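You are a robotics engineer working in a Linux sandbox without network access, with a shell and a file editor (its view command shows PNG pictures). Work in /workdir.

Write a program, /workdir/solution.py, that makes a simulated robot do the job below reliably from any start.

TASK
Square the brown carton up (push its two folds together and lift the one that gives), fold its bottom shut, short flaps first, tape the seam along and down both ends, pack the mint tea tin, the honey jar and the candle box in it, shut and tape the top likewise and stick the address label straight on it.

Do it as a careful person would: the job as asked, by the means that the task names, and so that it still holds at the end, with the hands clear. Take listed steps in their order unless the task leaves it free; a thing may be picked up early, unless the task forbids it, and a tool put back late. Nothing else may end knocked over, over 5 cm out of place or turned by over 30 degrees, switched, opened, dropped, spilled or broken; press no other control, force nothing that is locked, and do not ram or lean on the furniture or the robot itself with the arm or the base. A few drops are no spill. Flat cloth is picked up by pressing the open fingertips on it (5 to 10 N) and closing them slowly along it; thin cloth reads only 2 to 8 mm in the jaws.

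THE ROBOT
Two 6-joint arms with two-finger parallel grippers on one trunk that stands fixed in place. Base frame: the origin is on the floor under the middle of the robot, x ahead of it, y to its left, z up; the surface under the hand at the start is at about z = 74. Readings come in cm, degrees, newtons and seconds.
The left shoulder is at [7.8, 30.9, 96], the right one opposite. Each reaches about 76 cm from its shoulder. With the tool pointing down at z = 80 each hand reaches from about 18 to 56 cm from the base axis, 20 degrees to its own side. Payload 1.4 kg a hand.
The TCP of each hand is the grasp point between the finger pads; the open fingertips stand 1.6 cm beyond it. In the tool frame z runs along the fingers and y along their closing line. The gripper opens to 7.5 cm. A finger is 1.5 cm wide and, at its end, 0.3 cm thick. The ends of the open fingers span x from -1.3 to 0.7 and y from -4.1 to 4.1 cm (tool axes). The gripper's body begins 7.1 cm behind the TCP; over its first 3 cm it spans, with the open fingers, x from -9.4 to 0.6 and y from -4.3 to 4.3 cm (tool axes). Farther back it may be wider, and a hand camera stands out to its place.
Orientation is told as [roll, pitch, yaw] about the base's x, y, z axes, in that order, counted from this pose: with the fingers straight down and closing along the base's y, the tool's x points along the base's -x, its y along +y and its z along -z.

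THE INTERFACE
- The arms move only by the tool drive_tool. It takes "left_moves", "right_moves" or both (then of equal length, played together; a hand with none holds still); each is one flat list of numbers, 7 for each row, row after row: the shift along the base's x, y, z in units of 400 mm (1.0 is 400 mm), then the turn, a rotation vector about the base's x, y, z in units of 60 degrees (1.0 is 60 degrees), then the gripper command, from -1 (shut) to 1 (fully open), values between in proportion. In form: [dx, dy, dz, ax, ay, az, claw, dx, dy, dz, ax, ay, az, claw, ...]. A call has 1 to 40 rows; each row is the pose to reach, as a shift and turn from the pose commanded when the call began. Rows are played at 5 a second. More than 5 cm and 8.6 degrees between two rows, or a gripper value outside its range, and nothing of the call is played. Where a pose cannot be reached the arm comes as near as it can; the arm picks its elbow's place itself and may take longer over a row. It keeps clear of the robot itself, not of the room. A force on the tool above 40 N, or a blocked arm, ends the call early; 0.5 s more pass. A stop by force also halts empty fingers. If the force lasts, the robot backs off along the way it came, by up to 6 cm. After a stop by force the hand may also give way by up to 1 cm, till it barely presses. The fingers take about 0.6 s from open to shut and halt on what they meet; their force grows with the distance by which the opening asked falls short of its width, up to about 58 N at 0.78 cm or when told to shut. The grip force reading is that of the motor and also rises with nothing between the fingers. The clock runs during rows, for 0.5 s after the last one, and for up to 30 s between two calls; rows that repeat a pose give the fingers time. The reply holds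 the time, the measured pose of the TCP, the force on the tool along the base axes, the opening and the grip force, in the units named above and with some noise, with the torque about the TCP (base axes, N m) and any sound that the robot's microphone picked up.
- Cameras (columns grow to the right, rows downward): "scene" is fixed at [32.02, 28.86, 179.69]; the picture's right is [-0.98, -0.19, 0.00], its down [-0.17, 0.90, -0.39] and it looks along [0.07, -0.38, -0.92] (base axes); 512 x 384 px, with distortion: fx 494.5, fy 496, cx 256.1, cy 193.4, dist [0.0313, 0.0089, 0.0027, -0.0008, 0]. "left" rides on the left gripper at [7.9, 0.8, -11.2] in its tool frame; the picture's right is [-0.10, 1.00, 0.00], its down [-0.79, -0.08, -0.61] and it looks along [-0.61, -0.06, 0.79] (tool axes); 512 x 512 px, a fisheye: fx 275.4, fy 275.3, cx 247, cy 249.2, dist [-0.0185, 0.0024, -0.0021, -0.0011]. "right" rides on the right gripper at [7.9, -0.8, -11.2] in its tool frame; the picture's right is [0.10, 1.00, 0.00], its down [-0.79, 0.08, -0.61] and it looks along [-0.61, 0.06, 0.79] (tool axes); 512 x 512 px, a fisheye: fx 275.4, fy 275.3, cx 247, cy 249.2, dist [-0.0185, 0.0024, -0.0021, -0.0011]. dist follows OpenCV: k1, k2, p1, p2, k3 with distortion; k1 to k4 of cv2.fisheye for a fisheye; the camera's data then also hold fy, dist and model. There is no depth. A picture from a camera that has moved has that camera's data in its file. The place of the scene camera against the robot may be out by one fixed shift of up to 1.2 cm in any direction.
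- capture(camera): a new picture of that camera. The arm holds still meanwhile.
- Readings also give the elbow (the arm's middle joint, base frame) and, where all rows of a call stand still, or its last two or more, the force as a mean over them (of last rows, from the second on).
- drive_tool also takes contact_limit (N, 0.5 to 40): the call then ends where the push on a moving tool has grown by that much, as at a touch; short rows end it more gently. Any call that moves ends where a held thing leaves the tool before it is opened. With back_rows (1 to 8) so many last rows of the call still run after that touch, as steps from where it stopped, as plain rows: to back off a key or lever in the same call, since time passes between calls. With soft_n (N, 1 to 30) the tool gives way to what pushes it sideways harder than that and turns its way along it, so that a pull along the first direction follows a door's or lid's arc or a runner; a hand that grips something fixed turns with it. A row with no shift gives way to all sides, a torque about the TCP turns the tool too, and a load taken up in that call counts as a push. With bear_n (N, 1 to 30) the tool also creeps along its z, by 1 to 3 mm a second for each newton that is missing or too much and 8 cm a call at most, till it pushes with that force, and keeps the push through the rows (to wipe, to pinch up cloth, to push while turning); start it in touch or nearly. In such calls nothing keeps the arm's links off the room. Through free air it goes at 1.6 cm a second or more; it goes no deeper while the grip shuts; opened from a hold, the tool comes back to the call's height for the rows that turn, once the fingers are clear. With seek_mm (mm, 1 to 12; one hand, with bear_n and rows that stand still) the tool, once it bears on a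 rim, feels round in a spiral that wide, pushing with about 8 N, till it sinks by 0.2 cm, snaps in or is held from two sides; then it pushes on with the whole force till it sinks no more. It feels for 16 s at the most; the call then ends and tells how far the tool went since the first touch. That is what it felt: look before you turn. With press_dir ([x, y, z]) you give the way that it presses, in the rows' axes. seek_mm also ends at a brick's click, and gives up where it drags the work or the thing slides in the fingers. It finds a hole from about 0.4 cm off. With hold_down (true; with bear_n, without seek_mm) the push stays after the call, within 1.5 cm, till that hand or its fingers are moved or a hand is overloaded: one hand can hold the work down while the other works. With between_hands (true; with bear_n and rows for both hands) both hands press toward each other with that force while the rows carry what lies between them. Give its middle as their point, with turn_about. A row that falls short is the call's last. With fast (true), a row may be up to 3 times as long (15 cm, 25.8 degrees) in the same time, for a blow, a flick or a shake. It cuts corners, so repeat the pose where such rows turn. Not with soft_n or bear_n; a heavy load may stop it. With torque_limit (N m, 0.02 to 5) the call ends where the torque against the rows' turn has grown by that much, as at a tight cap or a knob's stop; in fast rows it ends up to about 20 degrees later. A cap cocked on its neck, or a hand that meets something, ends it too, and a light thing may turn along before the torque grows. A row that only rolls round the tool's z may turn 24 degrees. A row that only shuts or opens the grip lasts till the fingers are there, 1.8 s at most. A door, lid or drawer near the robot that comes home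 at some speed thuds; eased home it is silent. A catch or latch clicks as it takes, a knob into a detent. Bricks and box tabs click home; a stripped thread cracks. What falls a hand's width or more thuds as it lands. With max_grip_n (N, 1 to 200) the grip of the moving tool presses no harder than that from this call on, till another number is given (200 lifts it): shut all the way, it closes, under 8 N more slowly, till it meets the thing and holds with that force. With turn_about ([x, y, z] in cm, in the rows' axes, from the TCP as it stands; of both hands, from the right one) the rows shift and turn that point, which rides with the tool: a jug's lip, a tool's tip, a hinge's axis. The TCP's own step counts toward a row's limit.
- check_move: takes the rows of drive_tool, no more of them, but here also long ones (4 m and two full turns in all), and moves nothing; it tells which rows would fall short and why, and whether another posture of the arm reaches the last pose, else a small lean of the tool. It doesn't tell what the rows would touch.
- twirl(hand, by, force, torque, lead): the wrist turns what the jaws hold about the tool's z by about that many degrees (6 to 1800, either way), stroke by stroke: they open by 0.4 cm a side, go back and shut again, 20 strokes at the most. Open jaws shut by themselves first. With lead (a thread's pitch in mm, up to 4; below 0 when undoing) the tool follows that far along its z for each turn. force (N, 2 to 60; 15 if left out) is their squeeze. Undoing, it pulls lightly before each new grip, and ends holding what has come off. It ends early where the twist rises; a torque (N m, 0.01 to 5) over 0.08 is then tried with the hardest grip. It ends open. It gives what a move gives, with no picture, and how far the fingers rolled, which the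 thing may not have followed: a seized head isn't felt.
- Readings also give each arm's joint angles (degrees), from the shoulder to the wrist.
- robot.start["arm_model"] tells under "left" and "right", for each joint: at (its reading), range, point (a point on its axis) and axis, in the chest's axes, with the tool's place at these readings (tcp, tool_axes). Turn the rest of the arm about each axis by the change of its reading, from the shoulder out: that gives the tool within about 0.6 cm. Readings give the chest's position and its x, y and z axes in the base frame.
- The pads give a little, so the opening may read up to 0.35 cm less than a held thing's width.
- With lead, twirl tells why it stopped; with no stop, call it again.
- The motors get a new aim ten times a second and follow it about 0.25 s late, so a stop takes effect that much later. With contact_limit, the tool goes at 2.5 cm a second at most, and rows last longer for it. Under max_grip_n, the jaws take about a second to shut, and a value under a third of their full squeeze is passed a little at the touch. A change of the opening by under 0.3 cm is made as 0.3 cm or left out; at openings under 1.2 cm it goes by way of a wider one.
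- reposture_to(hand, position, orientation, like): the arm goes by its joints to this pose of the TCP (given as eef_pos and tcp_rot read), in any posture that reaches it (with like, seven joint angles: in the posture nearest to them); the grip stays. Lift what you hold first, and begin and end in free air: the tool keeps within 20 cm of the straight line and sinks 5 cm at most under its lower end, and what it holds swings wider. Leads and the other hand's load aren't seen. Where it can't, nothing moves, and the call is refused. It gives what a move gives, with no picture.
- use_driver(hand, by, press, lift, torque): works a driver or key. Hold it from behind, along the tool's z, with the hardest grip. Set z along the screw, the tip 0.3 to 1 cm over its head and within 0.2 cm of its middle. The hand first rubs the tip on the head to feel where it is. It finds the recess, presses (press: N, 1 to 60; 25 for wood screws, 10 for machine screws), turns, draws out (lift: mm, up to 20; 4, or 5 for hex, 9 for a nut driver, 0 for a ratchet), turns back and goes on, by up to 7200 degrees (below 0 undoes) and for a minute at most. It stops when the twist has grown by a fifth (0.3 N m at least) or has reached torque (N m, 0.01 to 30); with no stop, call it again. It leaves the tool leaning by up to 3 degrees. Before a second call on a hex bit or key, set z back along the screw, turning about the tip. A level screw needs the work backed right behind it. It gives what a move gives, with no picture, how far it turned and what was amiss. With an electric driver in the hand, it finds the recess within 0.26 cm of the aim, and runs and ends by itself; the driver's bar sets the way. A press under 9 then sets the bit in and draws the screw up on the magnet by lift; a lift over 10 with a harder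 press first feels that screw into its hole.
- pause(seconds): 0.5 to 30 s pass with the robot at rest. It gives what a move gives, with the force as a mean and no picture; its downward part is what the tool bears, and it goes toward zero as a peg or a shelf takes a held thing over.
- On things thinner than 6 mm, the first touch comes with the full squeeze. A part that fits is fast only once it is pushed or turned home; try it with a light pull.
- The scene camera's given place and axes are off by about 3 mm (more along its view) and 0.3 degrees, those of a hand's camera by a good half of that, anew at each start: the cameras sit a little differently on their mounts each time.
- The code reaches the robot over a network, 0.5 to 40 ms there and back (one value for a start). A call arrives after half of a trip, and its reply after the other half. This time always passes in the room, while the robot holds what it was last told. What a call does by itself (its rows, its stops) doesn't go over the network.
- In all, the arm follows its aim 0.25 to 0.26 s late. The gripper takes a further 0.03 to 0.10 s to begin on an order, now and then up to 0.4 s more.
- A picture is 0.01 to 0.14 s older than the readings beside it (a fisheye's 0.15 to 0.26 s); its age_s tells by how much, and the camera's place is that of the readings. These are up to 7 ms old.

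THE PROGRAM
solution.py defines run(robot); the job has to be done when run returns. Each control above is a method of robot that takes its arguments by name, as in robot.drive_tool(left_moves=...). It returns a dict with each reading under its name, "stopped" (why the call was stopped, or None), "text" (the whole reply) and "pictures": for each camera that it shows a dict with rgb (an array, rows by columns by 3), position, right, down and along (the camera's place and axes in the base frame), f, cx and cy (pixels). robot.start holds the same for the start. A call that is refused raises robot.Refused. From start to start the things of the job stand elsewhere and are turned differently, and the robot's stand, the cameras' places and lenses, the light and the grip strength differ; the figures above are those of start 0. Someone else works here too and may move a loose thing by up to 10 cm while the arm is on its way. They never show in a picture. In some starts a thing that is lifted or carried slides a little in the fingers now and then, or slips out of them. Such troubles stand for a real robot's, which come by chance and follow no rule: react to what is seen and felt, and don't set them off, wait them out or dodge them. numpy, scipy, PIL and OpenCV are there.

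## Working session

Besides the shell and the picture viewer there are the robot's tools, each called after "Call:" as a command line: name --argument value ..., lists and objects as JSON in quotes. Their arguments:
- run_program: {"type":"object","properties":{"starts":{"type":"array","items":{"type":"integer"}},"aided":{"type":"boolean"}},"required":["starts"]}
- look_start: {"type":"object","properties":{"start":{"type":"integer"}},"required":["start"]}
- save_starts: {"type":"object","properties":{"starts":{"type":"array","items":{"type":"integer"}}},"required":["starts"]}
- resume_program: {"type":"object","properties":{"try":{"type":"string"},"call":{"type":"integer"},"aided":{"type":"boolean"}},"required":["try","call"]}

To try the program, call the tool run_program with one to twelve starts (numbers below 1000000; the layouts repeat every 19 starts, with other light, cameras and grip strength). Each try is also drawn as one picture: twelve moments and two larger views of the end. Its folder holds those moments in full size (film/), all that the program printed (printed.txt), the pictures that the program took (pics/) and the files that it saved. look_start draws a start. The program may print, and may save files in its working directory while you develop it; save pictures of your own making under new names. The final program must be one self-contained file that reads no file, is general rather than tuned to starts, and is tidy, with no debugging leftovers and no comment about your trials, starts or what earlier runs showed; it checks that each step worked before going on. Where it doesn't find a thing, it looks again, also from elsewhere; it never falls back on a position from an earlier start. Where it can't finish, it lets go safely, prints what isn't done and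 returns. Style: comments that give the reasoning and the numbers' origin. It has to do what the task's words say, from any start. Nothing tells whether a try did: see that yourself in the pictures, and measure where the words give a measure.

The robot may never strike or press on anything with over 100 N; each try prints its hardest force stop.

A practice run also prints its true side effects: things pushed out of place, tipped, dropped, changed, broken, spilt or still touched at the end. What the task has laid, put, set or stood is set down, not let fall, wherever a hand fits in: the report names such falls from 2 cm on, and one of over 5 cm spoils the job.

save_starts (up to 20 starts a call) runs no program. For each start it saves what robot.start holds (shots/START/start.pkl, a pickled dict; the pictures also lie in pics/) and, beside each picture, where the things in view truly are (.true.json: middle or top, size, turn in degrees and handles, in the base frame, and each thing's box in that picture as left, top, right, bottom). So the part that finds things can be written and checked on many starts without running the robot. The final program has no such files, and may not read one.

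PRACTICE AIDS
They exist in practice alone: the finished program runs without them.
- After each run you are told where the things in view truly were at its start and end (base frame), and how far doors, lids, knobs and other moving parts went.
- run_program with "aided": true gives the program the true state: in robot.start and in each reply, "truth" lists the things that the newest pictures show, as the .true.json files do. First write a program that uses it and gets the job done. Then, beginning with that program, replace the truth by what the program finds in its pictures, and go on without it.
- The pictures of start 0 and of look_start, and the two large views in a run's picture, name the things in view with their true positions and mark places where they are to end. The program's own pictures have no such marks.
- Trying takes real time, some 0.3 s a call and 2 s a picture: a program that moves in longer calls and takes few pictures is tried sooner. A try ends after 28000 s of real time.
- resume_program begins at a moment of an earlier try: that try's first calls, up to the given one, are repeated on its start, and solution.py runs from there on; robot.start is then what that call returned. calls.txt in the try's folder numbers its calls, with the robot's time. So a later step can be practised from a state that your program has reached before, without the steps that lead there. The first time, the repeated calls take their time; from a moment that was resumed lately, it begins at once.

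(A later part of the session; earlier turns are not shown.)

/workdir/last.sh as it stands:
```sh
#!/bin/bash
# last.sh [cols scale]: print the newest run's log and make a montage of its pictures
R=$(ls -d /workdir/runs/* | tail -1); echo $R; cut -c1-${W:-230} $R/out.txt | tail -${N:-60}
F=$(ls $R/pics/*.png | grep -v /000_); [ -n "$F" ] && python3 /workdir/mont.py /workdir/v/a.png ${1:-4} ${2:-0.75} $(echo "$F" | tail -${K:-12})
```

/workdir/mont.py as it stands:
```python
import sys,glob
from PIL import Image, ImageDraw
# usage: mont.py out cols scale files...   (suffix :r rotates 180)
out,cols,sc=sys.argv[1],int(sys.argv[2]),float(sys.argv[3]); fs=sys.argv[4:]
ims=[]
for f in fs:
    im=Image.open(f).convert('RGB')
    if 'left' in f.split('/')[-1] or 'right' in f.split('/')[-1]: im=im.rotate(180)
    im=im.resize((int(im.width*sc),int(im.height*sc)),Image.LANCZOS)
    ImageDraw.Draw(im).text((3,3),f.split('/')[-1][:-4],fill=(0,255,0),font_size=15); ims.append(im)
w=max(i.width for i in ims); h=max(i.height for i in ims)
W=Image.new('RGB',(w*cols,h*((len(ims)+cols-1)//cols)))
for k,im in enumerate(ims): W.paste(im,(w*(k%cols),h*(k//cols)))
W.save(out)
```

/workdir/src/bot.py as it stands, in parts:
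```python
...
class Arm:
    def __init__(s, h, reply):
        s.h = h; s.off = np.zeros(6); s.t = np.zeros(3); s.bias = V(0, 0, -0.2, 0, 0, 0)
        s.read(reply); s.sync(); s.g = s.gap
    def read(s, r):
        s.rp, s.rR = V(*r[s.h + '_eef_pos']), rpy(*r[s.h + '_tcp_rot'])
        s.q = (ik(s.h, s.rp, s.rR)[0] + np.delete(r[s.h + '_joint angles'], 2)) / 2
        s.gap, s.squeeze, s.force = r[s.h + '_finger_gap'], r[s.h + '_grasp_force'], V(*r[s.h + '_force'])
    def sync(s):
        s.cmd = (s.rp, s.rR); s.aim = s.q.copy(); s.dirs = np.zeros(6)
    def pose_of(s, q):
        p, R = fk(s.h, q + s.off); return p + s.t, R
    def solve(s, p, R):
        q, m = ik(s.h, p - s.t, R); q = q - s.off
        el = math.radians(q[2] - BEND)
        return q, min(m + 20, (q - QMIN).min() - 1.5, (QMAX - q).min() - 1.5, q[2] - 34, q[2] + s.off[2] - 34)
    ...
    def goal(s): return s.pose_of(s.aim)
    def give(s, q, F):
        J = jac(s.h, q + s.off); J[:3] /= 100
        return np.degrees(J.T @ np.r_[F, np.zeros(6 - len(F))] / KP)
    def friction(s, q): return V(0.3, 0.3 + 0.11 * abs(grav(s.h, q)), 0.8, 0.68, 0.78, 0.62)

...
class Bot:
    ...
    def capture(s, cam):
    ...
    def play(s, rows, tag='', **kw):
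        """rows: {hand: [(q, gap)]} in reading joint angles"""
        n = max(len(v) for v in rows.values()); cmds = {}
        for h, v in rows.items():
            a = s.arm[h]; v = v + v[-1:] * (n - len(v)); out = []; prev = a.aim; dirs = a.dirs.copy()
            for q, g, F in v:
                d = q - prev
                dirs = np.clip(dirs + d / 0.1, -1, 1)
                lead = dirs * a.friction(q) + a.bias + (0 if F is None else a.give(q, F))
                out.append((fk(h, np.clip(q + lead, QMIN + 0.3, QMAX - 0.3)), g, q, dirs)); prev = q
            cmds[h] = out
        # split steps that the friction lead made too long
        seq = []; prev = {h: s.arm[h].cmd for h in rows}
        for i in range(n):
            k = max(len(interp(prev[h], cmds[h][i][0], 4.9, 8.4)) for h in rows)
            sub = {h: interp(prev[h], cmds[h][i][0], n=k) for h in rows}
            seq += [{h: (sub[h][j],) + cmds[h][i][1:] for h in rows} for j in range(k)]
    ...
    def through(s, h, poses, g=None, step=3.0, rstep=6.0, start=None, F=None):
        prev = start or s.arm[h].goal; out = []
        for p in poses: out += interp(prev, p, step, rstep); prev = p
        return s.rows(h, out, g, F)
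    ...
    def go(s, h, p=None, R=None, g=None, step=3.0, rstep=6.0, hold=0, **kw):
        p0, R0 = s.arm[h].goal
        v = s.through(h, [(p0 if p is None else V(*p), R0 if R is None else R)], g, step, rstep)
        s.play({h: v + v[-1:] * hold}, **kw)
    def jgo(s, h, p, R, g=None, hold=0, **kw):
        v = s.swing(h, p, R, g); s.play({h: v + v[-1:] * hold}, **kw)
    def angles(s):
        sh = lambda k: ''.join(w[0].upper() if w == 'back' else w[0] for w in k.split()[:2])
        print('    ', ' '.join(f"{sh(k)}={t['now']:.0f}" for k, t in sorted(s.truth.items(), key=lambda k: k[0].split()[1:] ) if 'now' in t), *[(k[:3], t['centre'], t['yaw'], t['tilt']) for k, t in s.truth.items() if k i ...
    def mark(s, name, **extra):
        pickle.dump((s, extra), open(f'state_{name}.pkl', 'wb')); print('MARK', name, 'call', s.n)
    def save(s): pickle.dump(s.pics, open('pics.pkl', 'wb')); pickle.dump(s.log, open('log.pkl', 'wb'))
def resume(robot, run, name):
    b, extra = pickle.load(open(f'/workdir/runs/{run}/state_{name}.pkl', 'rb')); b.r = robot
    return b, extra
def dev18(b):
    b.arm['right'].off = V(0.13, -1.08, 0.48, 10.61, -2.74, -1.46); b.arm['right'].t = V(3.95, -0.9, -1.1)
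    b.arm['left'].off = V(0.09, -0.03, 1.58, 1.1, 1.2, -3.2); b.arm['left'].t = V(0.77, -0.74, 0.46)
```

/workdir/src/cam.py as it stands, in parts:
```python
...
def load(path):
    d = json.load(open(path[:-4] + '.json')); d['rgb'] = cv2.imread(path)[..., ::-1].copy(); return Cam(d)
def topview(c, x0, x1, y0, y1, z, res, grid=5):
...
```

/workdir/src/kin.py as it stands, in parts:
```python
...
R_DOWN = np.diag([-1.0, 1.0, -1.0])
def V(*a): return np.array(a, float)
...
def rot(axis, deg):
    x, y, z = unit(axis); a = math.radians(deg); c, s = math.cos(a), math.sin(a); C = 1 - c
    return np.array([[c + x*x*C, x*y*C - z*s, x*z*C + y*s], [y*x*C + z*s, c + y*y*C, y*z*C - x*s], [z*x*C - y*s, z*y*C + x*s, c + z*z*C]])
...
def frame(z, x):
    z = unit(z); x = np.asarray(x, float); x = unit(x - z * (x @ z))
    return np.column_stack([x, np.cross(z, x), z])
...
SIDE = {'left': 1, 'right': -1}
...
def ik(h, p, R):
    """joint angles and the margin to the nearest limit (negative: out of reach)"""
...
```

```bash
cd /workdir && cat >> src/bot.py <<'E'
def tip(p, R, off=(-0.3, 0, 1.6)): return V(*p) - R @ V(*off), R
E
cat > t.py <<'E'
import sys; sys.path.insert(0,'src')
from bot import *
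def tool_from_roller(P, s, el, phi, ug=-6):
    hd = math.cos(math.radians(el))*s + math.sin(math.radians(el))*Z
    u=-hd; w=np.cross(Z,s); G=np.column_stack([u,np.cross(w,u),w])
    o=P-G@V(14.15,-5.05,0)
    return o+G@V(ug,-1.7,0), G@rot(Y,-phi)@R_DOWN
for phi in (0,30,45):
  for zt in (84.3,91.1):
    print('phi',phi,'zt',zt)
    for yaw in (45,90,120,150,180,210):
        s=rot(Z,yaw)@X; out=[]
        for cx,cy in ((30,0),(30,-10),(38,0),(38,-10),(38,-20),(46,0),(46,-10),(46,-20)):
            C=V(cx,cy,zt); m=99
            for P,el in ((C-s*12.2-Z*4,105),(C-s*12+Z*1,105),(C+Z*1.2,70),(C+s*12+Z*1.2,40),(C+s*12.2-Z*4,40),(C+s*12.2-Z*4,65)):
                m=min(m,ik('right',*tool_from_roller(P,s,el,phi))[1])
            out.append(round(m))
        print('  ',yaw,out)
E
python3 t.py
```

```text
phi 0 zt 84.3
   45 [-91, -80, -111, -80, -80, -133, -95, -47]
   90 [-52, -94, -47, -47, -47, -47, -47, -47]
   120 [-47, -47, -47, -47, -47, -47, -47, -47]
   150 [-47, -47, -47, -47, -134, -47, -47, -54]
   180 [-60, -103, -47, -105, -82, -47, -47, -81]
   210 [-82, -82, -85, -81, -82, -122, -107, -99]
phi 0 zt 91.1
   45 [-93, -87, -112, -86, -87, -135, -97, -47]
   90 [-47, -47, -47, -47, -47, -47, -47, -47]
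   120 [-47, -47, -47, -47, -47, -47, -47, -47]
   150 [-47, -47, -47, -47, -47, -47, -47, -47]
   180 [-47, -47, -47, -47, -89, -47, -47, -87]
   210 [-88, -89, -88, -87, -88, -124, -110, -102]
phi 30 zt 84.3
   45 [-122, -79, -142, -101, -62, -164, -125, -89]
   90 [-62, -56, -63, -52, -53, -64, -51, -61]
   120 [-61, -57, -62, -58, -62, -61, -58, -50]
   150 [-59, -61, -48, -43, -39, -40, -34, -21]
   180 [-32, -60, -23, -27, -37, -61, -65, -74]
   210 [-50, -39, -87, -75, -70, -124, -114, -108]
phi 30 zt 91.1
   45 [-129, -87, -148, -108, -71, -170, -132, -97]
   90 [-71, -56, -72, -52, -53, -74, -51, -61]
   120 [-61, -57, -62, -58, -62, -61, -58, -50]
   150 [-59, -61, -48, -43, -39, -40, -34, -26]
   180 [-32, -60, -36, -40, -50, -73, -77, -85]
   210 [-62, -50, -98, -86, -80, -134, -123, -118]
phi 45 zt 84.3
   45 [-136, -94, -157, -117, -80, -180, -142, -108]
   90 [-83, -61, -88, -58, -43, -97, -56, -52]
   120 [-55, -45, -54, -62, -46, -61, -53, -61]
   150 [-51, -49, -59, -62, -51, -46, -38, -31]
   180 [-48, -26, -42, -40, -45, -80, -78, -82]
   210 [-60, -44, -95, -81, -73, -131, -118, -111]
phi 45 zt 91.1
   45 [-144, -103, -164, -125, -89, -187, -150, -117]
   90 [-92, -61, -98, -58, -43, -106, -61, -52]
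   120 [-55, -45, -54, -62, -46, -61, -53, -61]
   150 [-51, -49, -59, -62, -51, -46, -38, -47]
   180 [-48, -30, -58, -55, -60, -93, -91, -95]
   210 [-74, -59, -107, -94, -86, -142, -129, -123]
```

```bash
cd /workdir && cat > t.py <<'E'
import sys,json,glob; sys.path.insert(0,'src')
from bot import *
for i in range(19):
    T={}
    for f in glob.glob(f'shots/{i}/pics/*.true.json'):
        for t in json.load(open(f))['things']: T[t['name']]=t
    g=lambda k:(T[k]['centre'][:2],T[k]['yaw']) if k in T else None
    az=''
    if 'red tape gun' in T:
        t=T['red tape gun']; p=V(*t['centre'])+rot(Z,t['yaw'])@V(-6,-1.7,0); az=round(t['yaw']-math.degrees(math.atan2(p[1]+30,p[0]-6)))
    print(i,'gun',g('red tape gun'),az,'carton',g('brown carton'),'tray',g('gift tray'),'label',g('address label'),'leaf',g('leaflet'))
E
python3 t.py; ls v pics | head -50
```

```text
0 gun ([44.3, -52.2], -7.0) 29 carton ([40.9, -18.6], -93.0) tray ([34.4, 9.1], -92.0) label ([53.9, 17.1], -107.0) leaf None
1 gun None  carton None tray ([28.1, 13.2], -75.0) label ([45.9, 7.9], -99.0) leaf ([67.0, -26.2], -100.0)
2 gun None  carton ([33.2, -12.8], -94.0) tray ([27.5, 13.1], 95.0) label ([42.4, 10.8], -73.0) leaf None
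3 gun None  carton ([37.5, -16.0], -90.0) tray ([30.4, 10.1], 95.0) label ([49.4, 12.0], -90.0) leaf None
4 gun None  carton ([39.3, -21.0], -99.0) tray ([36.0, 8.1], -81.0) label ([54.2, 9.6], -85.0) leaf None
5 gun None  carton ([43.8, -11.3], -76.0) tray ([37.8, 26.3], 79.0) label ([54.4, 15.8], -74.0) leaf None
6 gun None  carton None tray ([34.5, 16.4], -97.0) label ([48.7, 3.5], -83.0) leaf ([76.8, -26.5], -93.0)
7 gun None  carton ([29.7, -19.0], -93.0) tray ([28.8, 17.1], 114.0) label ([44.7, 3.8], -92.0) leaf None
8 gun None  carton None tray ([27.4, 12.1], -85.0) label ([43.6, 6.5], -94.0) leaf ([65.5, -7.0], -90.0)
9 gun None  carton ([34.6, -24.7], -117.0) tray ([26.8, 13.2], 96.0) label ([44.8, 10.1], -92.0) leaf ([62.2, -22.2], -92.0)
10 gun ([43.2, -54.5], 18.0) 59 carton ([44.2, -20.5], -89.0) tray ([37.9, 6.1], 1.0) label ([55.4, 10.3], -78.0) leaf None
11 gun None  carton ([33.3, -10.8], -102.0) tray ([25.4, 24.0], -98.0) label ([41.7, 19.3], -65.0) leaf None
12 gun None  carton ([35.8, -4.8], -92.0) tray ([34.3, 21.2], -75.0) label ([49.5, 25.7], -84.0) leaf None
13 gun None  carton ([39.9, -14.6], -107.0) tray ([34.1, 16.3], -64.0) label ([50.8, 13.4], -85.0) leaf None
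14 gun None  carton ([27.3, -21.2], -84.0) tray ([28.8, 10.8], 82.0) label ([44.9, 10.5], -87.0) leaf None
15 gun None  carton ([41.7, -20.1], -90.0) tray None label ([55.2, 7.8], -115.0) leaf None
16 gun None  carton ([32.5, -11.0], -90.0) tray ([26.5, 17.0], -90.0) label ([44.4, 17.0], -90.0) leaf None
17 gun None  carton ([49.4, -17.7], -72.0) tray ([43.0, 9.2], 177.0) label ([61.5, 13.9], -84.0) leaf None
18 gun None  carton ([40.7, -8.1], -85.0) tray ([31.5, 17.0], -90.0) label ([49.4, 17.0], -90.0) leaf ([69.0, -15.0], -90.0)
pics:

v:
a.png
all0.png
all1.png
b.png
```

```bash
cd /workdir && cat > t.py <<'E'
import sys,json,glob; sys.path.insert(0,'src')
from cam import *
ims=[]
for i in range(19):
    c=load(f'shots/{i}/pics/000_scene.png'); im=topview(c,10,75,-80,40,76,0.33,10); cv2.putText(im,str(i),(20,25),0,0.8,(255,255,255),2); ims.append(im)
ims.append(ims[0]*0)
cv2.imwrite('v/a.png',np.vstack([np.hstack(ims[i:i+4]) for i in range(0,20,4)])[...,::-1])
E
python3 t.py
```

```text
(no output)
```

View /workdir/v/a.png

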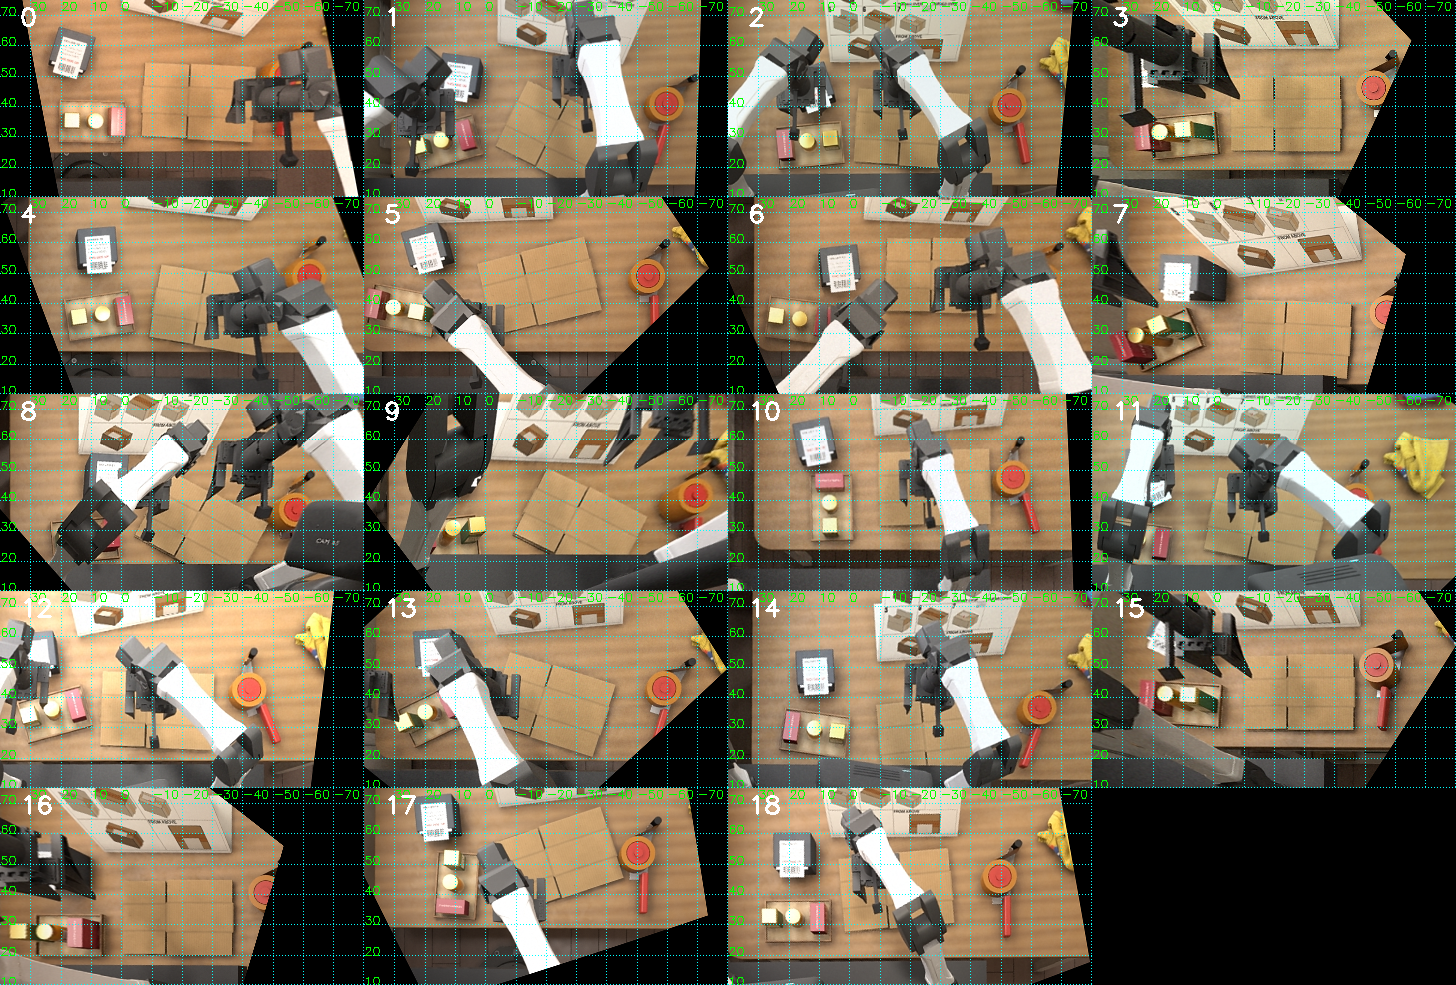

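```bash
cd /workdir && cat > t.py <<'E'
import sys; sys.path.insert(0,'src')
from bot import *
def grip(flip,phi,psi): return rot(X,psi)@rot(Y,-phi)@R_DOWN@rot(Z,180*flip)
def tool_from_roller(P, s, el, Rg, ug=-5.5):
    hd = math.cos(math.radians(el))*s + math.sin(math.radians(el))*Z
    u=-hd; w=np.cross(Z,s); G=np.column_stack([u,np.cross(w,u),w])
    o=P-G@V(14.15,-5.05,0)
    return o+G@V(ug,-1.7,0), G@Rg
guns=[(44.3,-52.2,-7),(43.2,-54.5,18),(40.6,-50,0),(32,-49,-20),(37,-42,24),(48,-52,2),(34,-52,10)]
for flip,phi,psi in [(0,0,0),(0,20,0),(0,45,0),(0,60,0),(0,30,40),(0,30,-40),(0,45,40),(0,45,-40),(1,0,0),(1,15,0),(1,-30,0),(1,0,40),(1,0,-40)]:
    Rg=grip(flip,phi,psi)
    pick=[round(ik('right',V(x,y,76.9)+rot(Z,a)@V(-5.5,-1.7,0),rot(Z,a)@Rg)[1]) for x,y,a in guns]
    s_=f'{flip} {phi} {psi} pick {pick}'
    for zt in (84.3,91.1):
        best=[]
        for yaw in range(0,360,15):
            s=rot(Z,yaw)@X
            for cx in (30,36,42):
              for cy in (-5,-15,-25):
                C=V(cx,cy,zt); m=99
                for P,el in ((C-s*12.2-Z*4,100),(C-s*12+Z*1,100),(C+Z*1.2,70),(C+s*12+Z*1.2,45),(C+s*12.2-Z*4,45),(C+s*12.2-Z*4,65)):
                    m=min(m,ik('right',*tool_from_roller(P,s,el,Rg))[1])
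                best.append((round(m),yaw,cx,cy))
        best.sort(reverse=True); s_+=f' | {sum(b[0]>3 for b in best)} {best[:2]}'
    print(s_)
E
python3 t.py
```

```text
0 0 0 pick [41, 38, 48, 52, 56, 27, 53] | 0 [(-47, 150, 30, -25), (-52, 180, 42, -5)] | 0 [(-52, 195, 30, -5), (-52, 180, 42, -5)]
0 20 0 pick [66, 56, 56, 33, 45, 62, 52] | 0 [(-13, 165, 42, -15), (-16, 195, 30, -5)] | 0 [(-12, 150, 42, -25), (-13, 165, 42, -15)]
0 45 0 pick [42, 47, 36, 11, 33, 54, 41] | 0 [(-13, 150, 30, -25), (-22, 165, 42, -15)] | 0 [(-26, 135, 30, -25), (-27, 90, 30, -25)]
0 60 0 pick [32, 31, 27, 2, 30, 44, 30] | 0 [(-23, 135, 30, -25), (-23, 90, 30, -25)] | 0 [(-23, 135, 30, -25), (-30, 150, 30, -25)]
0 30 40 pick [40, -16, 39, 40, 25, 23, 18] | 0 [(-12, 210, 30, -15), (-13, 225, 30, -5)] | 0 [(-33, 180, 30, -25), (-34, 225, 30, -5)]
0 30 -40 pick [39, 36, 26, 14, 9, 45, 15] | 0 [(-21, 135, 42, -5), (-23, 15, 36, -25)] | 0 [(-27, 135, 42, -5), (-27, 120, 42, -15)]
0 45 40 pick [32, 8, 31, 31, 33, 31, 27] | 0 [(-13, 225, 30, -5), (-13, 195, 42, -25)] | 0 [(-24, 210, 36, -5), (-27, 195, 42, -15)]
0 45 -40 pick [28, 33, 17, 2, 5, 32, 11] | 0 [(-28, 60, 30, -15), (-29, 135, 42, -5)] | 0 [(-29, 135, 42, -5), (-35, 60, 30, -15)]
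1 0 0 pick [-30, 2, -21, -35, 0, -23, 2] | 29 [(27, 120, 42, -5), (23, 105, 42, -15)] | 55 [(40, 120, 42, -5), (36, 135, 42, -5)]
1 15 0 pick [-27, 7, -16, -31, 7, -20, 8] | 46 [(40, 135, 42, -5), (33, 120, 42, -15)] | 43 [(40, 135, 42, -5), (33, 120, 42, -15)]
1 -30 0 pick [-39, -12, -33, -45, -18, -34, -15] | 0 [(-35, 135, 42, -5), (-37, 120, 42, -5)] | 0 [(-17, 135, 42, -5), (-20, 120, 42, -5)]
1 0 40 pick [-10, -26, -2, -9, 12, -6, 7] | 0 [(-25, 195, 36, -15), (-35, 105, 42, -5)] | 0 [(-27, 105, 42, -5), (-35, 120, 42, -5)]
1 0 -40 pick [-42, 0, -32, -62, -7, -31, -3] | 0 [(3, 90, 42, -5), (2, 90, 36, -5)] | 13 [(19, 105, 42, -5), (15, 105, 36, -5)]
```

```bash
cd /workdir && cat > src/exp.py <<'E'
from bot import *
def run(robot):
    b, _ = resume(robot, '010_start18', 'sq90')
    try:
        C = V(41.8, -11.0, 74); ex = rot(Z, -83) @ X; ey = np.cross(Z, ex)
        W = lambda u, v, z: C + ex * u + ey * v + Z * z
        def right(th, back=2.0, lean=12):
            c, s = math.cos(math.radians(th)), math.sin(math.radians(th))
            RR = rot(ey, lean) @ frame(-Z, -ey)
            f = W(11 + 15 * c + 0.8, 0, 0.3 + 15 * s)
            return tip(f + RR[:, 2] * back, RR)
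        def arc(a, c):
            b.play({'right': b.through('right', [right(t, lean=12) for t in np.linspace(a, c, 1 + int(abs(a - c) / 5))], step=1.5)}, tag=c); b.angles()
        p, R = b.arm['left'].goal
        b.play({'left': b.through('left', [(p - ex * 2 + Z * 2, R), (p - ex * 6 + Z * 18, R), (V(36, 22, 98), R)])}); b.angles()
        for m in (100, 106, 112, 118, 124):
            arc(90, m); arc(m, 90); arc(90, 40 if m < 105 else 60); 
            if m == 112: b.mark('sq')
        b.capture('scene'); b.angles()
    finally: b.save()
E
```

```text
(no output)
```

Call:
resume_program --try "010_start18" --call 29 --aided true

```text
start 18: the program ran to its end; ended at 65 s after 17 calls; force stops 0; side effects: none; picture: runs/012_start18/film.png
truly, at the start (base frame, cm): brown carton middle [40.7, -8.1, 74.2], turned -85.0 degrees; mint tea tin middle [31.5, 24.4, 78.0], turned -90.0 degrees; brown carton inside top [36.5, -8.5, 81.8], turned -85.0 degrees; honey jar middle [31.5, 17.0, 77.8], turned -90.0 degrees; candle box middle [31.5, 9.6, 77.1], turned 0.0 degrees; address label middle [49.4, 17.0, 81.5], turned -90.0 degrees; brown carton front bottom flap middle [32.1, -8.8, 74.2], turned to 0.0 degrees (shut 90.0, open 0.0); brown carton left bottom flap middle [32.2, -5.3, 74.8], turned to 0.0 degrees (shut 90.0, open 0.0); brown carton left wall middle [40.4, -4.6, 74.8], turned to 2.0 degrees (shut 90.0, open 0.0); brown carton back bottom flap middle [33.3, -23.8, 75.1], turned to 0.0 degrees (shut 90.0, open 0.0); brown carton back wall middle [41.9, -23.1, 75.1], turned to 178.0 degrees (shut 90.0, open 0.0); brown carton left top flap middle [48.7, -4.0, 74.8], turned to 0.0 degrees (shut 90.0, open 0.0); brown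 carton front top flap middle [49.3, -7.4, 74.2], turned to 0.0 degrees (shut 90.0, open 0.0); brown carton back top flap middle [50.5, -22.4, 75.1], turned to 0.0 degrees (shut 90.0, open 0.0); gift tray middle [31.5, 17.0, 74.7], turned -90.0 degrees; leaflet middle [69.0, -15.0, 87.3], turned -90.0 degrees
truly, at the end (base frame, cm): brown carton middle [38.7, 0.0, 78.3], turned -74.0 degrees; mint tea tin middle [31.5, 24.4, 78.0], turned -90.0 degrees; brown carton inside top [35.4, -4.0, 85.4], turned -74.0 degrees; honey jar middle [31.5, 17.0, 77.8], turned -90.0 degrees; candle box middle [31.5, 9.6, 77.1], turned 0.0 degrees; address label middle [49.4, 17.0, 81.5], turned -90.0 degrees; brown carton back bottom flap middle [34.5, -16.9, 80.3], turned to 0.1 degrees (shut 90.0, open 0.0); brown carton back wall middle [42.8, -14.5, 80.4], turned to 151.4 degrees (shut 90.0, open 0.0); brown carton right bottom flap middle [35.6, -19.3, 75.1], turned to 1.2 degrees (shut 90.0, open 0.0); brown carton back top flap middle [51.1, -12.1, 80.4], turned to -0.0 degrees (shut 90.0, open 0.0); red tape gun middle [40.6, -50.0, 76.9], turned 0.0 degrees; brown carton left wall middle [37.9, 2.5, 83.7], turned to 28.6 degrees (shut 90.0, open 0.0); brown carton left top flap middle [45.8, 4.8, 83.6], turned to 0.6 degrees (shut 90.0, open 0.0); gift tray middle [31.5, 17.0, 74.7], turned -90.0 degrees; label feeder middle [52.0, 17.0, 77.7], turned -90.0 degrees; brown carton left bottom flap middle [30.0, 0.3, 83.7], turned to 0.1 degrees (shut 90.0, open 0.0)
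truly, parts that move: brown carton front bottom flap turns from 90 (shut) to 0 (open) degrees: 0 at the start, 0 to 1.2 on the way, 1.2 at the end; brown carton left bottom flap turns from 90 (shut) to 0 (open) degrees: 0 at the start, 0 to 0.1 on the way, 0.1 at the end; brown carton left wall turns from 90 (shut) to 0 (open) degrees: 2 at the start, 2 to 91 on the way, 28.6 at the end; brown carton back bottom flap turns from 90 (shut) to 0 (open) degrees: 0 at the start, 0 to 0.1 on the way, 0.1 at the end; brown carton back wall turns from 90 (shut) to 0 (open) degrees: 178 at the start, 89 to 178 on the way, 151.4 at the end; brown carton left top flap turns from 90 (shut) to 0 (open) degrees: 0 at the start, 0 to 2.1 on the way, 0.6 at the end; brown carton front top flap turns from 90 (shut) to 0 (open) degrees: 0 at the start, 0 to 0 on the way, 0 at the end; brown carton back top flap turns from 90 (shut) to 0 (open) degrees: 0 at the start, 0 to 0 on the way, -0 at the end
wall 31
```

```bash
cd /workdir && ./last.sh 4 0.7
```

```text
/workdir/runs/012_start18
[30]  l 36.0 22.0 98.0 e 0.5 0.2 -0.0 r 0 -0 1 F 0 -0 -2
     Bb=0 rb=1 fb=1 Bt=-0 rt=0 lt=1 Bw=151 rw=29 lw=29 ('bro', [38.7, 0.0, 78.3], -74.0, 22)
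[31] 100 r 42.6 -20.1 88.7 e -0.1 0.2 -0.1 r 1 0 1 F 0 -2 3
     Bb=0 rb=1 fb=1 lb=0 Bt=-0 rt=0 lt=1 Bw=151 rw=29 lw=29 ('bro', [38.7, 0.0, 78.3], -74.0, 22)
[32] 90 r 42.9 -22.7 88.9 e 0.0 0.2 0.2 r 1 0 -1 F 0 1 -2
     Bb=0 rb=1 fb=1 Bt=-0 rt=0 lt=1 Bw=151 rw=29 lw=29 ('bro', [38.7, 0.0, 78.3], -74.0, 22)
[33] 40 r 44.3 -34.1 83.6 e -0.1 -0.0 -0.1 r 0 0 -0 F -0 0 2
     rb=1 Bb=0 rt=0 Bt=-0 lt=1 rw=29 Bw=151 lw=29 ('bro', [38.7, 0.0, 78.3], -74.0, 22) ('red', [40.6, -50.0, 76.9], 0.0, 0)
[34] 106 r 42.4 -18.6 88.3 e -0.1 -0.0 -0.0 r 0 -0 0 F -1 0 2
     Bb=0 rb=1 fb=1 lb=0 Bt=-0 rt=0 lt=1 Bw=151 rw=29 lw=29 ('bro', [38.7, 0.0, 78.3], -74.0, 22)
[35] 90 r 42.9 -22.7 88.9 e 0.1 0.1 0.1 r 0 0 -0 F 0 0 -3
     Bb=0 rb=1 fb=1 Bt=-0 rt=0 lt=1 Bw=151 rw=29 lw=29 ('bro', [38.7, 0.0, 78.3], -74.0, 22)
[36] 60 r 43.8 -30.1 86.9 e 0.0 0.0 -0.2 r 0 0 -1 F -0 1 2
     Bb=0 rb=1 Bt=-0 rt=0 lt=1 Bw=151 rw=29 lw=29 ('bro', [38.7, 0.0, 78.3], -74.0, 22) ('red', [40.6, -50.0, 76.9], 0.0, 0)
[37] 112 r 42.2 -17.1 87.8 e -0.1 0.0 -0.2 r -0 0 0 F -0 -1 1
     Bb=0 rb=1 fb=1 lb=0 Bt=-0 rt=0 lt=1 Bw=151 rw=29 lw=29 ('bro', [38.7, 0.0, 78.3], -74.0, 22)
[38] 90 r 42.9 -22.7 88.9 e -0.0 0.1 0.0 r -0 0 -1 F 1 -0 -2
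     Bb=0 rb=1 fb=1 Bt=-0 rt=0 lt=1 Bw=151 rw=29 lw=29 ('bro', [38.7, 0.0, 78.3], -74.0, 22)
[39] 60 r 43.8 -30.1 86.9 e 0.1 -0.1 -0.0 r -0 -0 0 F -2 1 1
     Bb=0 rb=1 Bt=-0 rt=0 lt=1 Bw=151 rw=29 lw=29 ('bro', [38.7, 0.0, 78.3], -74.0, 22) ('red', [40.6, -50.0, 76.9], 0.0, 0)
MARK sq call 39
[40] 118 r 42.1 -15.7 87.2 e -0.1 -0.1 -0.2 r -0 0 1 F 0 -0 2
     Bb=0 rb=1 fb=1 lb=0 Bt=-0 rt=0 lt=1 Bw=151 rw=29 lw=29 ('bro', [38.7, 0.0, 78.3], -74.0, 22)
[41] 90 r 42.9 -22.7 88.9 e -0.0 0.1 -0.1 r 0 0 -1 F 0 1 -3
     Bb=0 rb=1 fb=1 Bt=-0 rt=0 lt=1 Bw=151 rw=29 lw=29 ('bro', [38.7, 0.0, 78.3], -74.0, 22)
[42] 60 r 43.8 -30.1 86.9 e 0.1 0.1 -0.1 r -0 0 -1 F 0 0 2
     Bb=0 rb=1 Bt=-0 rt=0 lt=1 Bw=151 rw=29 lw=29 ('bro', [38.7, 0.0, 78.3], -74.0, 22) ('red', [40.6, -50.0, 76.9], 0.0, 0)
[43] 124 r 41.9 -14.3 86.3 e -0.0 0.0 -0.0 r -0 0 1 F 0 0 2
     Bb=0 rb=1 fb=1 lb=0 Bt=-0 rt=0 lt=1 Bw=151 rw=29 lw=29 ('bro', [38.7, 0.0, 78.3], -74.0, 22)
[44] 90 r 42.9 -22.7 88.9 e 0.1 0.1 -0.1 r 0 0 -1 F 2 0 -2
     Bb=0 rb=1 fb=1 Bt=-0 rt=0 lt=1 Bw=151 rw=29 lw=29 ('bro', [38.7, 0.0, 78.3], -74.0, 22)
[45] 60 r 43.8 -30.1 86.9 e -0.0 0.1 -0.1 r 0 -0 -1 F -1 0 2
     Bb=0 rb=1 Bt=-0 rt=0 lt=1 Bw=151 rw=29 lw=29 ('bro', [38.7, 0.0, 78.3], -74.0, 22) ('red', [40.6, -50.0, 76.9], 0.0, 0)
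     Bb=0 rb=1 Bt=-0 lt=1 Bw=151 rw=29 lw=29 ('bro', [38.7, 0.0, 78.3], -74.0, 22) ('red', [40.6, -50.0, 76.9], 0.0, 0)
```

```bash
cd /workdir && python3 - <<'E'
import re
s=open('src/bot.py').read()
s=s.replace("s.read(reply); s.sync(); s.g = s.gap\n","s.read(reply); s.sync(); s.g = s.gap; s.load = None\n")
s=s.replace("lead = dirs * a.friction(q) + a.bias + (0 if F is None else a.give(q, F))","lead = dirs * a.friction(q) + a.bias + (0 if F is None else a.give(q, F)) + a.carry(q)")
s=s.replace("    def friction(s, q)","""    def carry(s, q):
        if getattr(s, 'load', None) is None: return 0
        w, c = s.load
        return s.give(q, np.r_[Z * w, np.cross(s.pose_of(q)[1] @ c / 100, Z * w)])
    def friction(s, q)""")
open('src/bot.py','w').write(s)
E
cat > src/exp.py <<'E'
from bot import *
def run(robot):
    b = Bot(robot); dev18(b)
    try:
        a = b.arm['right']
        o = V(40.6, -50, 76.9); G = np.eye(3); hp = V(-5.5, -1.7, -0.6); roll = V(3.7, 0.75, 0)
        b.jgo('right', o + hp + Z * 14, R_DOWN, g=6)
        b.capture('right')
        b.go('right', o + hp, R_DOWN, g=6, step=2)
        b.go('right', g=0, hold=4); b.capture('right'); b.angles()
        b.go('right', o + hp + Z * 3, hold=2); b.capture('right'); b.angles()
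        print(a.q - a.aim, b.last['right_torque'])
        G = rot(Z, 45); o = o + roll - G @ roll
        b.go('right', o + G @ hp + Z * 3, G @ R_DOWN, hold=1); b.angles()
        b.go('right', o + G @ hp, step=1); b.go('right', g=6, hold=3)
        b.go('right', o + G @ hp + Z * 12); b.capture('right'); b.angles()
        t = b.truth['red tape gun']; o = V(*t['centre']); G = rot(Z, t['yaw']); RF = G @ R_DOWN @ rot(Z, 180)
        b.jgo('right', o + G @ hp + Z * 12, RF); b.capture('right')
        b.go('right', o + G @ hp, RF, step=2); b.go('right', g=0, hold=4); b.capture('right'); b.angles()
        b.go('right', o + G @ hp + Z * 14, hold=2); b.capture('right'); b.capture('scene'); b.angles()
        print(a.q - a.aim, b.last['right_torque']); b.mark('lift')
    finally: b.save()
E
```

```text
(no output)
```

Call:
run_program --starts '[18]' --aided true

```text
start 18: the program ran to its end; ended at 27 s after 20 calls; force stops 0; side effects: parcel gun is still touched; picture: runs/013_start18/film.png
truly, at the start (base frame, cm): brown carton middle [40.7, -8.1, 74.2], turned -85.0 degrees; mint tea tin middle [31.5, 24.4, 78.0], turned -90.0 degrees; brown carton inside top [36.5, -8.5, 81.8], turned -85.0 degrees; honey jar middle [31.5, 17.0, 77.8], turned -90.0 degrees; candle box middle [31.5, 9.6, 77.1], turned 0.0 degrees; address label middle [49.4, 17.0, 81.5], turned -90.0 degrees; brown carton front bottom flap middle [32.1, -8.8, 74.2], turned to 0.0 degrees (shut 90.0, open 0.0); brown carton left bottom flap middle [32.2, -5.3, 74.8], turned to 0.0 degrees (shut 90.0, open 0.0); brown carton left wall middle [40.4, -4.6, 74.8], turned to 2.0 degrees (shut 90.0, open 0.0); brown carton back bottom flap middle [33.3, -23.8,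 75.1], turned to 0.0 degrees (shut 90.0, open 0.0); brown carton back wall middle [41.9, -23.1, 75.1], turned to 178.0 degrees (shut 90.0, open 0.0); brown carton left top flap middle [48.7, -4.0, 74.8], turned to 0.0 degrees (shut 90.0, open 0.0); brown carton front top flap middle [49.3, -7.4, 74.2], turned to 0.0 degrees (shut 90.0, open 0.0); brown carton back top flap middle [50.5, -22.4, 75.1], turned to 0.0 degrees (shut 90.0, open 0.0); gift tray middle [31.5, 17.0, 74.7], turned -90.0 degrees; leaflet middle [69.0, -15.0, 87.3], turned -90.0 degrees
truly, at the end (base frame, cm): brown carton middle [40.7, -8.1, 74.2], turned -85.0 degrees; mint tea tin middle [31.5, 24.4, 78.0], turned -90.0 degrees; brown carton inside top [36.5, -8.5, 81.8], turned -85.0 degrees; honey jar middle [31.5, 17.0, 77.8], turned -90.0 degrees; candle box middle [31.5, 9.6, 77.1], turned 0.0 degrees; address label middle [49.4, 17.0, 81.5], turned -90.0 degrees; red tape gun middle [40.9, -51.4, 89.6], turned 44.0 degrees; yellow t-shirt middle [56.7, -73.6, 76.3], its own corners (two of the hem, then the upper outer ends) [[58.7, -82.5, 74.2], [64.6, -75.5, 75.5], [65.5, -68.1, 75.1], [46.6, -77.1, 74.1]], the middle of its top edge [60.0, -62.9, 75.4], 24% lying open; brown carton back bottom flap middle [33.3, -23.8, 75.1], turned to 0.0 degrees (shut 90.0, open 0.0); brown carton back wall middle [41.9, -23.1, 75.1], turned to 178.0 degrees (shut 90.0, open 0.0); gift tray middle [31.5, 17.0, 74.7], turned -90.0 degrees; brown carton back top flap middle [50.5, -22.4, 75.1], turned to 0.0 degrees (shut 90.0, open 0.0)
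truly, parts that move: brown carton front bottom flap turns from 90 (shut) to 0 (open) degrees: 0 at the start, 0 to 0 on the way, 0 at the end; brown carton left bottom flap turns from 90 (shut) to 0 (open) degrees: 0 at the start, 0 to 0 on the way, 0 at the end; brown carton left wall turns from 90 (shut) to 0 (open) degrees: 2 at the start, 2 to 2 on the way, 2 at the end; brown carton back bottom flap turns from 90 (shut) to 0 (open) degrees: 0 at the start, 0 to 0 on the way, 0 at the end; brown carton back wall turns from 90 (shut) to 0 (open) degrees: 178 at the start, 178 to 178 on the way, 178 at the end; brown carton left top flap turns from 90 (shut) to 0 (open) degrees: 0 at the start, 0 to 0 on the way, 0 at the end; brown carton front top flap turns from 90 (shut) to 0 (open) degrees: 0 at the start, 0 to 0 on the way, 0 at the end; brown carton back top flap turns from 90 (shut) to 0 (open) degrees: 0 at the start, 0 to 0 on the way, 0 at the end
wall 36
```

```bash
cd /workdir && ./last.sh 4 0.7 | sed 's/[lfBr][btw]=-\?[0-9]* //g'
```

```text
/workdir/runs/013_start18
[1]  r 35.1 -51.7 90.3 e -0.2 -0.0 -0.1 r 0 1 -1 F 0 -1 2
[3]  r 35.1 -51.7 76.3 e -0.6 0.0 -0.1 r 0 1 -0 F 2 1 2
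[4]  r 35.1 -51.7 76.3 e -0.4 -0.2 -0.1 r -0 1 -0 F -1 1 3 gap 2.17
     ('bro', [40.7, -8.1, 74.2], -85.0, 0) ('red', [40.6, -49.8, 76.9], -1.0, 0)
[6]  r 35.1 -51.7 79.3 e -1.0 0.2 -0.6 r 1 3 0 F 0 0 -6 gap 2.17
     ('bro', [40.7, -8.1, 74.2], -85.0, 0) ('red', [39.9, -49.6, 78.8], -1.0, 3)
[-0.25  1.28  0.12  1.12  1.   -0.23] [-0.11, 0.28, -0.03]
[8]  r 39.5 -57.5 79.3 e -0.7 0.1 -0.9 r -0 2 -0 F -6 4 -4 gap 2.17
     ('bro', [40.7, -8.1, 74.2], -85.0, 0) ('red', [41.3, -51.0, 78.8], 44.0, 2)
[9]  r 39.5 -57.5 76.3 e -0.1 -0.1 -0.1 r -1 0 0 F -0 1 2 gap 2.17
[10]  r 39.5 -57.5 76.3 e -0.1 -0.1 -0.1 r -0 0 0 F -0 1 2
[11]  r 39.5 -57.5 88.3 e 0.3 -0.4 0.3 r -1 -0 0 F 1 -1 -2
     ('bro', [40.7, -8.1, 74.2], -85.0, 0) ('red', [41.7, -51.1, 76.9], 45.0, 0)
[13]  r 39.0 -56.2 88.3 e 0.0 -0.1 -0.2 r -0 0 2 F 4 -5 -0
[15]  r 39.0 -56.2 76.3 e -0.4 0.3 -0.3 r 1 1 -0 F 1 1 2
[16]  r 39.0 -56.2 76.3 e 0.1 -0.3 -0.3 r -1 -0 -1 F 0 1 1 gap 2.17
     ('bro', [40.7, -8.1, 74.2], -85.0, 0) ('red', [41.2, -50.7, 76.9], 45.0, 0)
[18]  r 39.0 -56.2 90.3 e -0.5 -0.6 -1.0 r -1 2 -1 F 1 0 -7 gap 2.17
     ('bro', [40.7, -8.1, 74.2], -85.0, 0) ('red', [40.9, -51.4, 89.6], 44.0, 3)
[-0.08  1.29  0.04 -0.32  2.46  0.72] [-0.34, 0.06, -0.05]
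MARK lift call 20
```

View /workdir/v/a.png

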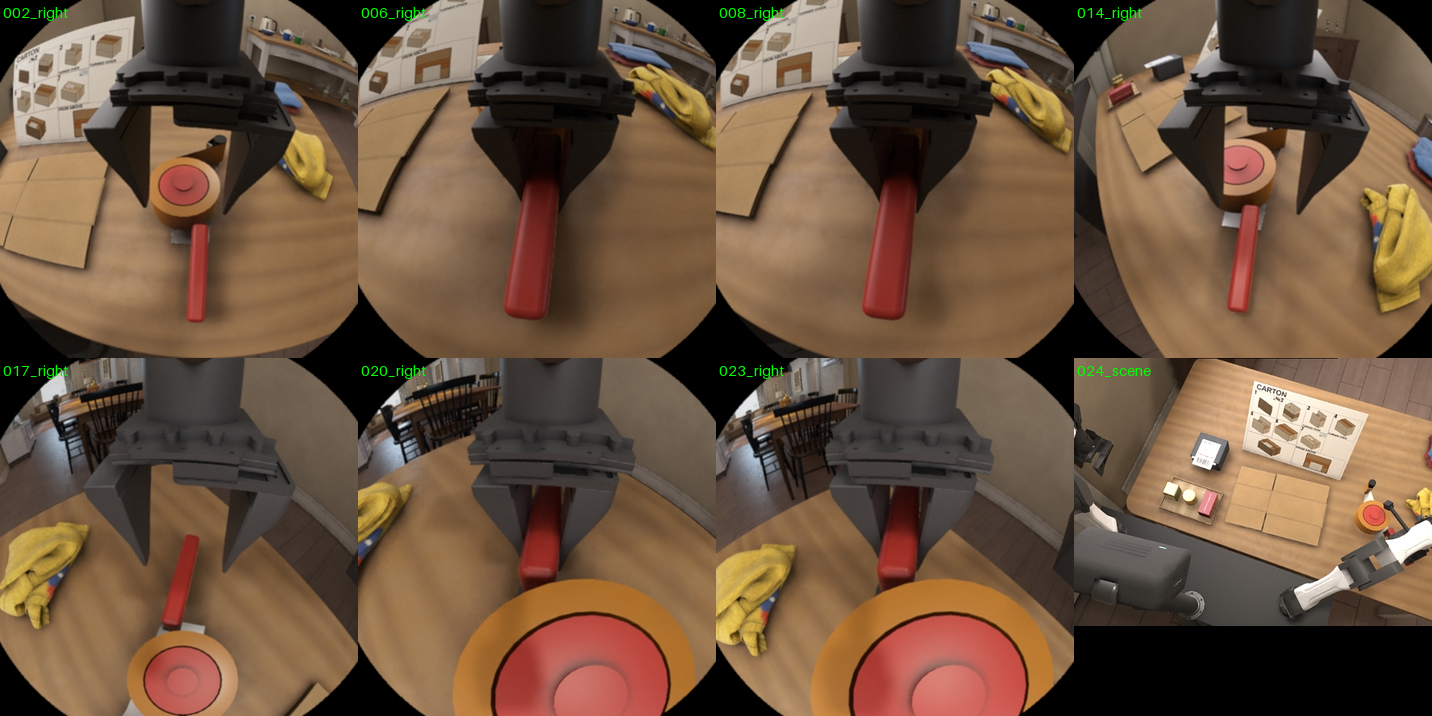

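```bash
cd /workdir && cat >> src/bot.py <<'E'
ROLLER = V(14.15, -5.05, 0)
def gun_pose(P, s, el, hp=V(-5.5, -1.7, -0.6)):
    hd = math.cos(math.radians(el)) * s + math.sin(math.radians(el)) * Z
    u = -hd; w = np.cross(Z, s); G = np.column_stack([u, np.cross(w, u), w])
    return P + G @ (hp - ROLLER), G @ R_DOWN @ rot(Z, 180)
def look_pose(b, h, eye, target, rolls=range(0, 360, 15), down=12):
    Rc = np.column_stack([[-0.1 * SIDE[h], 1, 0], [-0.79, -0.08 * SIDE[h], -0.61], [-0.61, -0.06 * SIDE[h], 0.79]]); u, _, vt = np.linalg.svd(Rc); Rc = u @ vt
    Rc = Rc @ rot(X, down)
    best = (-1e9,)
    for r in rolls:
        R = frame(V(*target) - V(*eye), Z + 0.01 * X) @ rot(Z, r) @ Rc.T; p = V(*eye) - R @ V(7.9, 0.8 * SIDE[h], -11.2)
        m = b.arm[h].solve(p, R)[1]
        low = min((p + R @ c)[2] for c in (V(0, 0, 2), V(-9.5, 5, -4.3), V(-9.5, -5, -4.3)))
        if low > 83 and m > best[0]: best = (m, p, R)
    return best[1:]
E
cat > t.py <<'E'
import sys; sys.path.insert(0,'src')
from bot import *
b,_=resume(None,'013_start18','lift'); a=b.arm['right']
for yaw in (100,110,120,130,140):
  for c in ((40,-22),(42,-12),(46,-12)):
    s=rot(Z,yaw)@X
    print(yaw,c,[round(a.solve(*gun_pose(V(*c,76.5),s,el))[1]) for el in (20,30,45,60,75,90,105,120,140,150)])
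E
python3 t.py
```

```text
100 (40, -22) [-26, -22, -13, 0, 0, -2, -2, -20, -39, -44]
100 (42, -12) [-6, -4, 0, 4, 7, 7, 0, -20, -47, -54]
100 (46, -12) [-4, -1, 2, 6, 8, 7, 0, -14, -35, -42]
110 (40, -22) [-37, -31, -17, -1, -2, 0, 0, -15, -27, -32]
110 (42, -12) [-15, -11, -5, 2, 7, 7, -1, -15, -33, -39]
110 (46, -12) [-12, -9, -3, 3, 7, 7, 0, -10, -24, -30]
120 (40, -22) [-52, -44, -22, -5, -2, 3, -1, -10, -19, -22]
120 (42, -12) [-24, -19, -10, 0, 7, 7, 0, -11, -23, -27]
120 (46, -12) [-21, -16, -7, 1, 7, 7, 2, -6, -15, -19]
130 (40, -22) [-73, -67, -27, -8, -1, 8, 1, -5, -11, -14]
130 (42, -12) [-35, -28, -14, 0, 8, 7, 1, -6, -14, -17]
130 (46, -12) [-32, -24, -11, 0, 7, 7, 4, -1, -7, -10]
140 (40, -22) [-107, -119, -39, -8, 2, 7, 3, 0, -4, -6]
140 (42, -12) [-48, -39, -18, 0, 7, 7, 3, -1, -6, -9]
140 (46, -12) [-44, -34, -15, 0, 7, 8, 7, 4, 1, -1]
```

```bash
cd /workdir && cat > src/exp.py <<'E'
from bot import *
def run(robot):
    b, _ = resume(robot, '013_start18', 'lift')
    try:
        a = b.arm['right']; a.load = (3.3, V(8.5, 0, 0))
        s = rot(Z, 130) @ X; P = V(47, -20, 76.5)
        b.go('right', a.goal[0] + Z * 8)
        b.jgo('right', V(40, -30, 102), gun_pose(P, s, 80)[1] ) if 0 else None
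        b.jgo('right', *gun_pose(P + Z * 12, s, 80), hold=2); print(a.q - a.aim)
        b.jgo('left', *look_pose(b, 'left', (38, -2, 96), P + Z * 13)); b.capture('left')
        b.jgo('left', *look_pose(b, 'left', (33, -10, 90), P + Z * 13)); b.capture('left'); b.capture('scene'); b.angles()
        b.jgo('left', *look_pose(b, 'left', (30, -6, 90), P + s * 6))
        b.go('right', *gun_pose(P + Z * 2, s, 80), hold=1); b.capture('left'); b.mark('over')
        for F in (0, 3, 6):
            b.play({'right': b.through('right', [gun_pose(P, s, 80)], F=-Z * F, step=0.5)}); b.angles()
        b.capture('left')
        for d in (4, 8, 12):
            b.play({'right': b.through('right', [gun_pose(P + s * d, s, 80)], F=-Z * 6, step=0.7)}); b.angles(); b.capture('left')
        b.mark('drag')
        b.go('right', *gun_pose(P + s * 12 + Z * 5, s, 80), step=1); b.capture('left'); b.capture('scene'); b.angles()
    finally: b.save()
E
```

```text
(no output)
```

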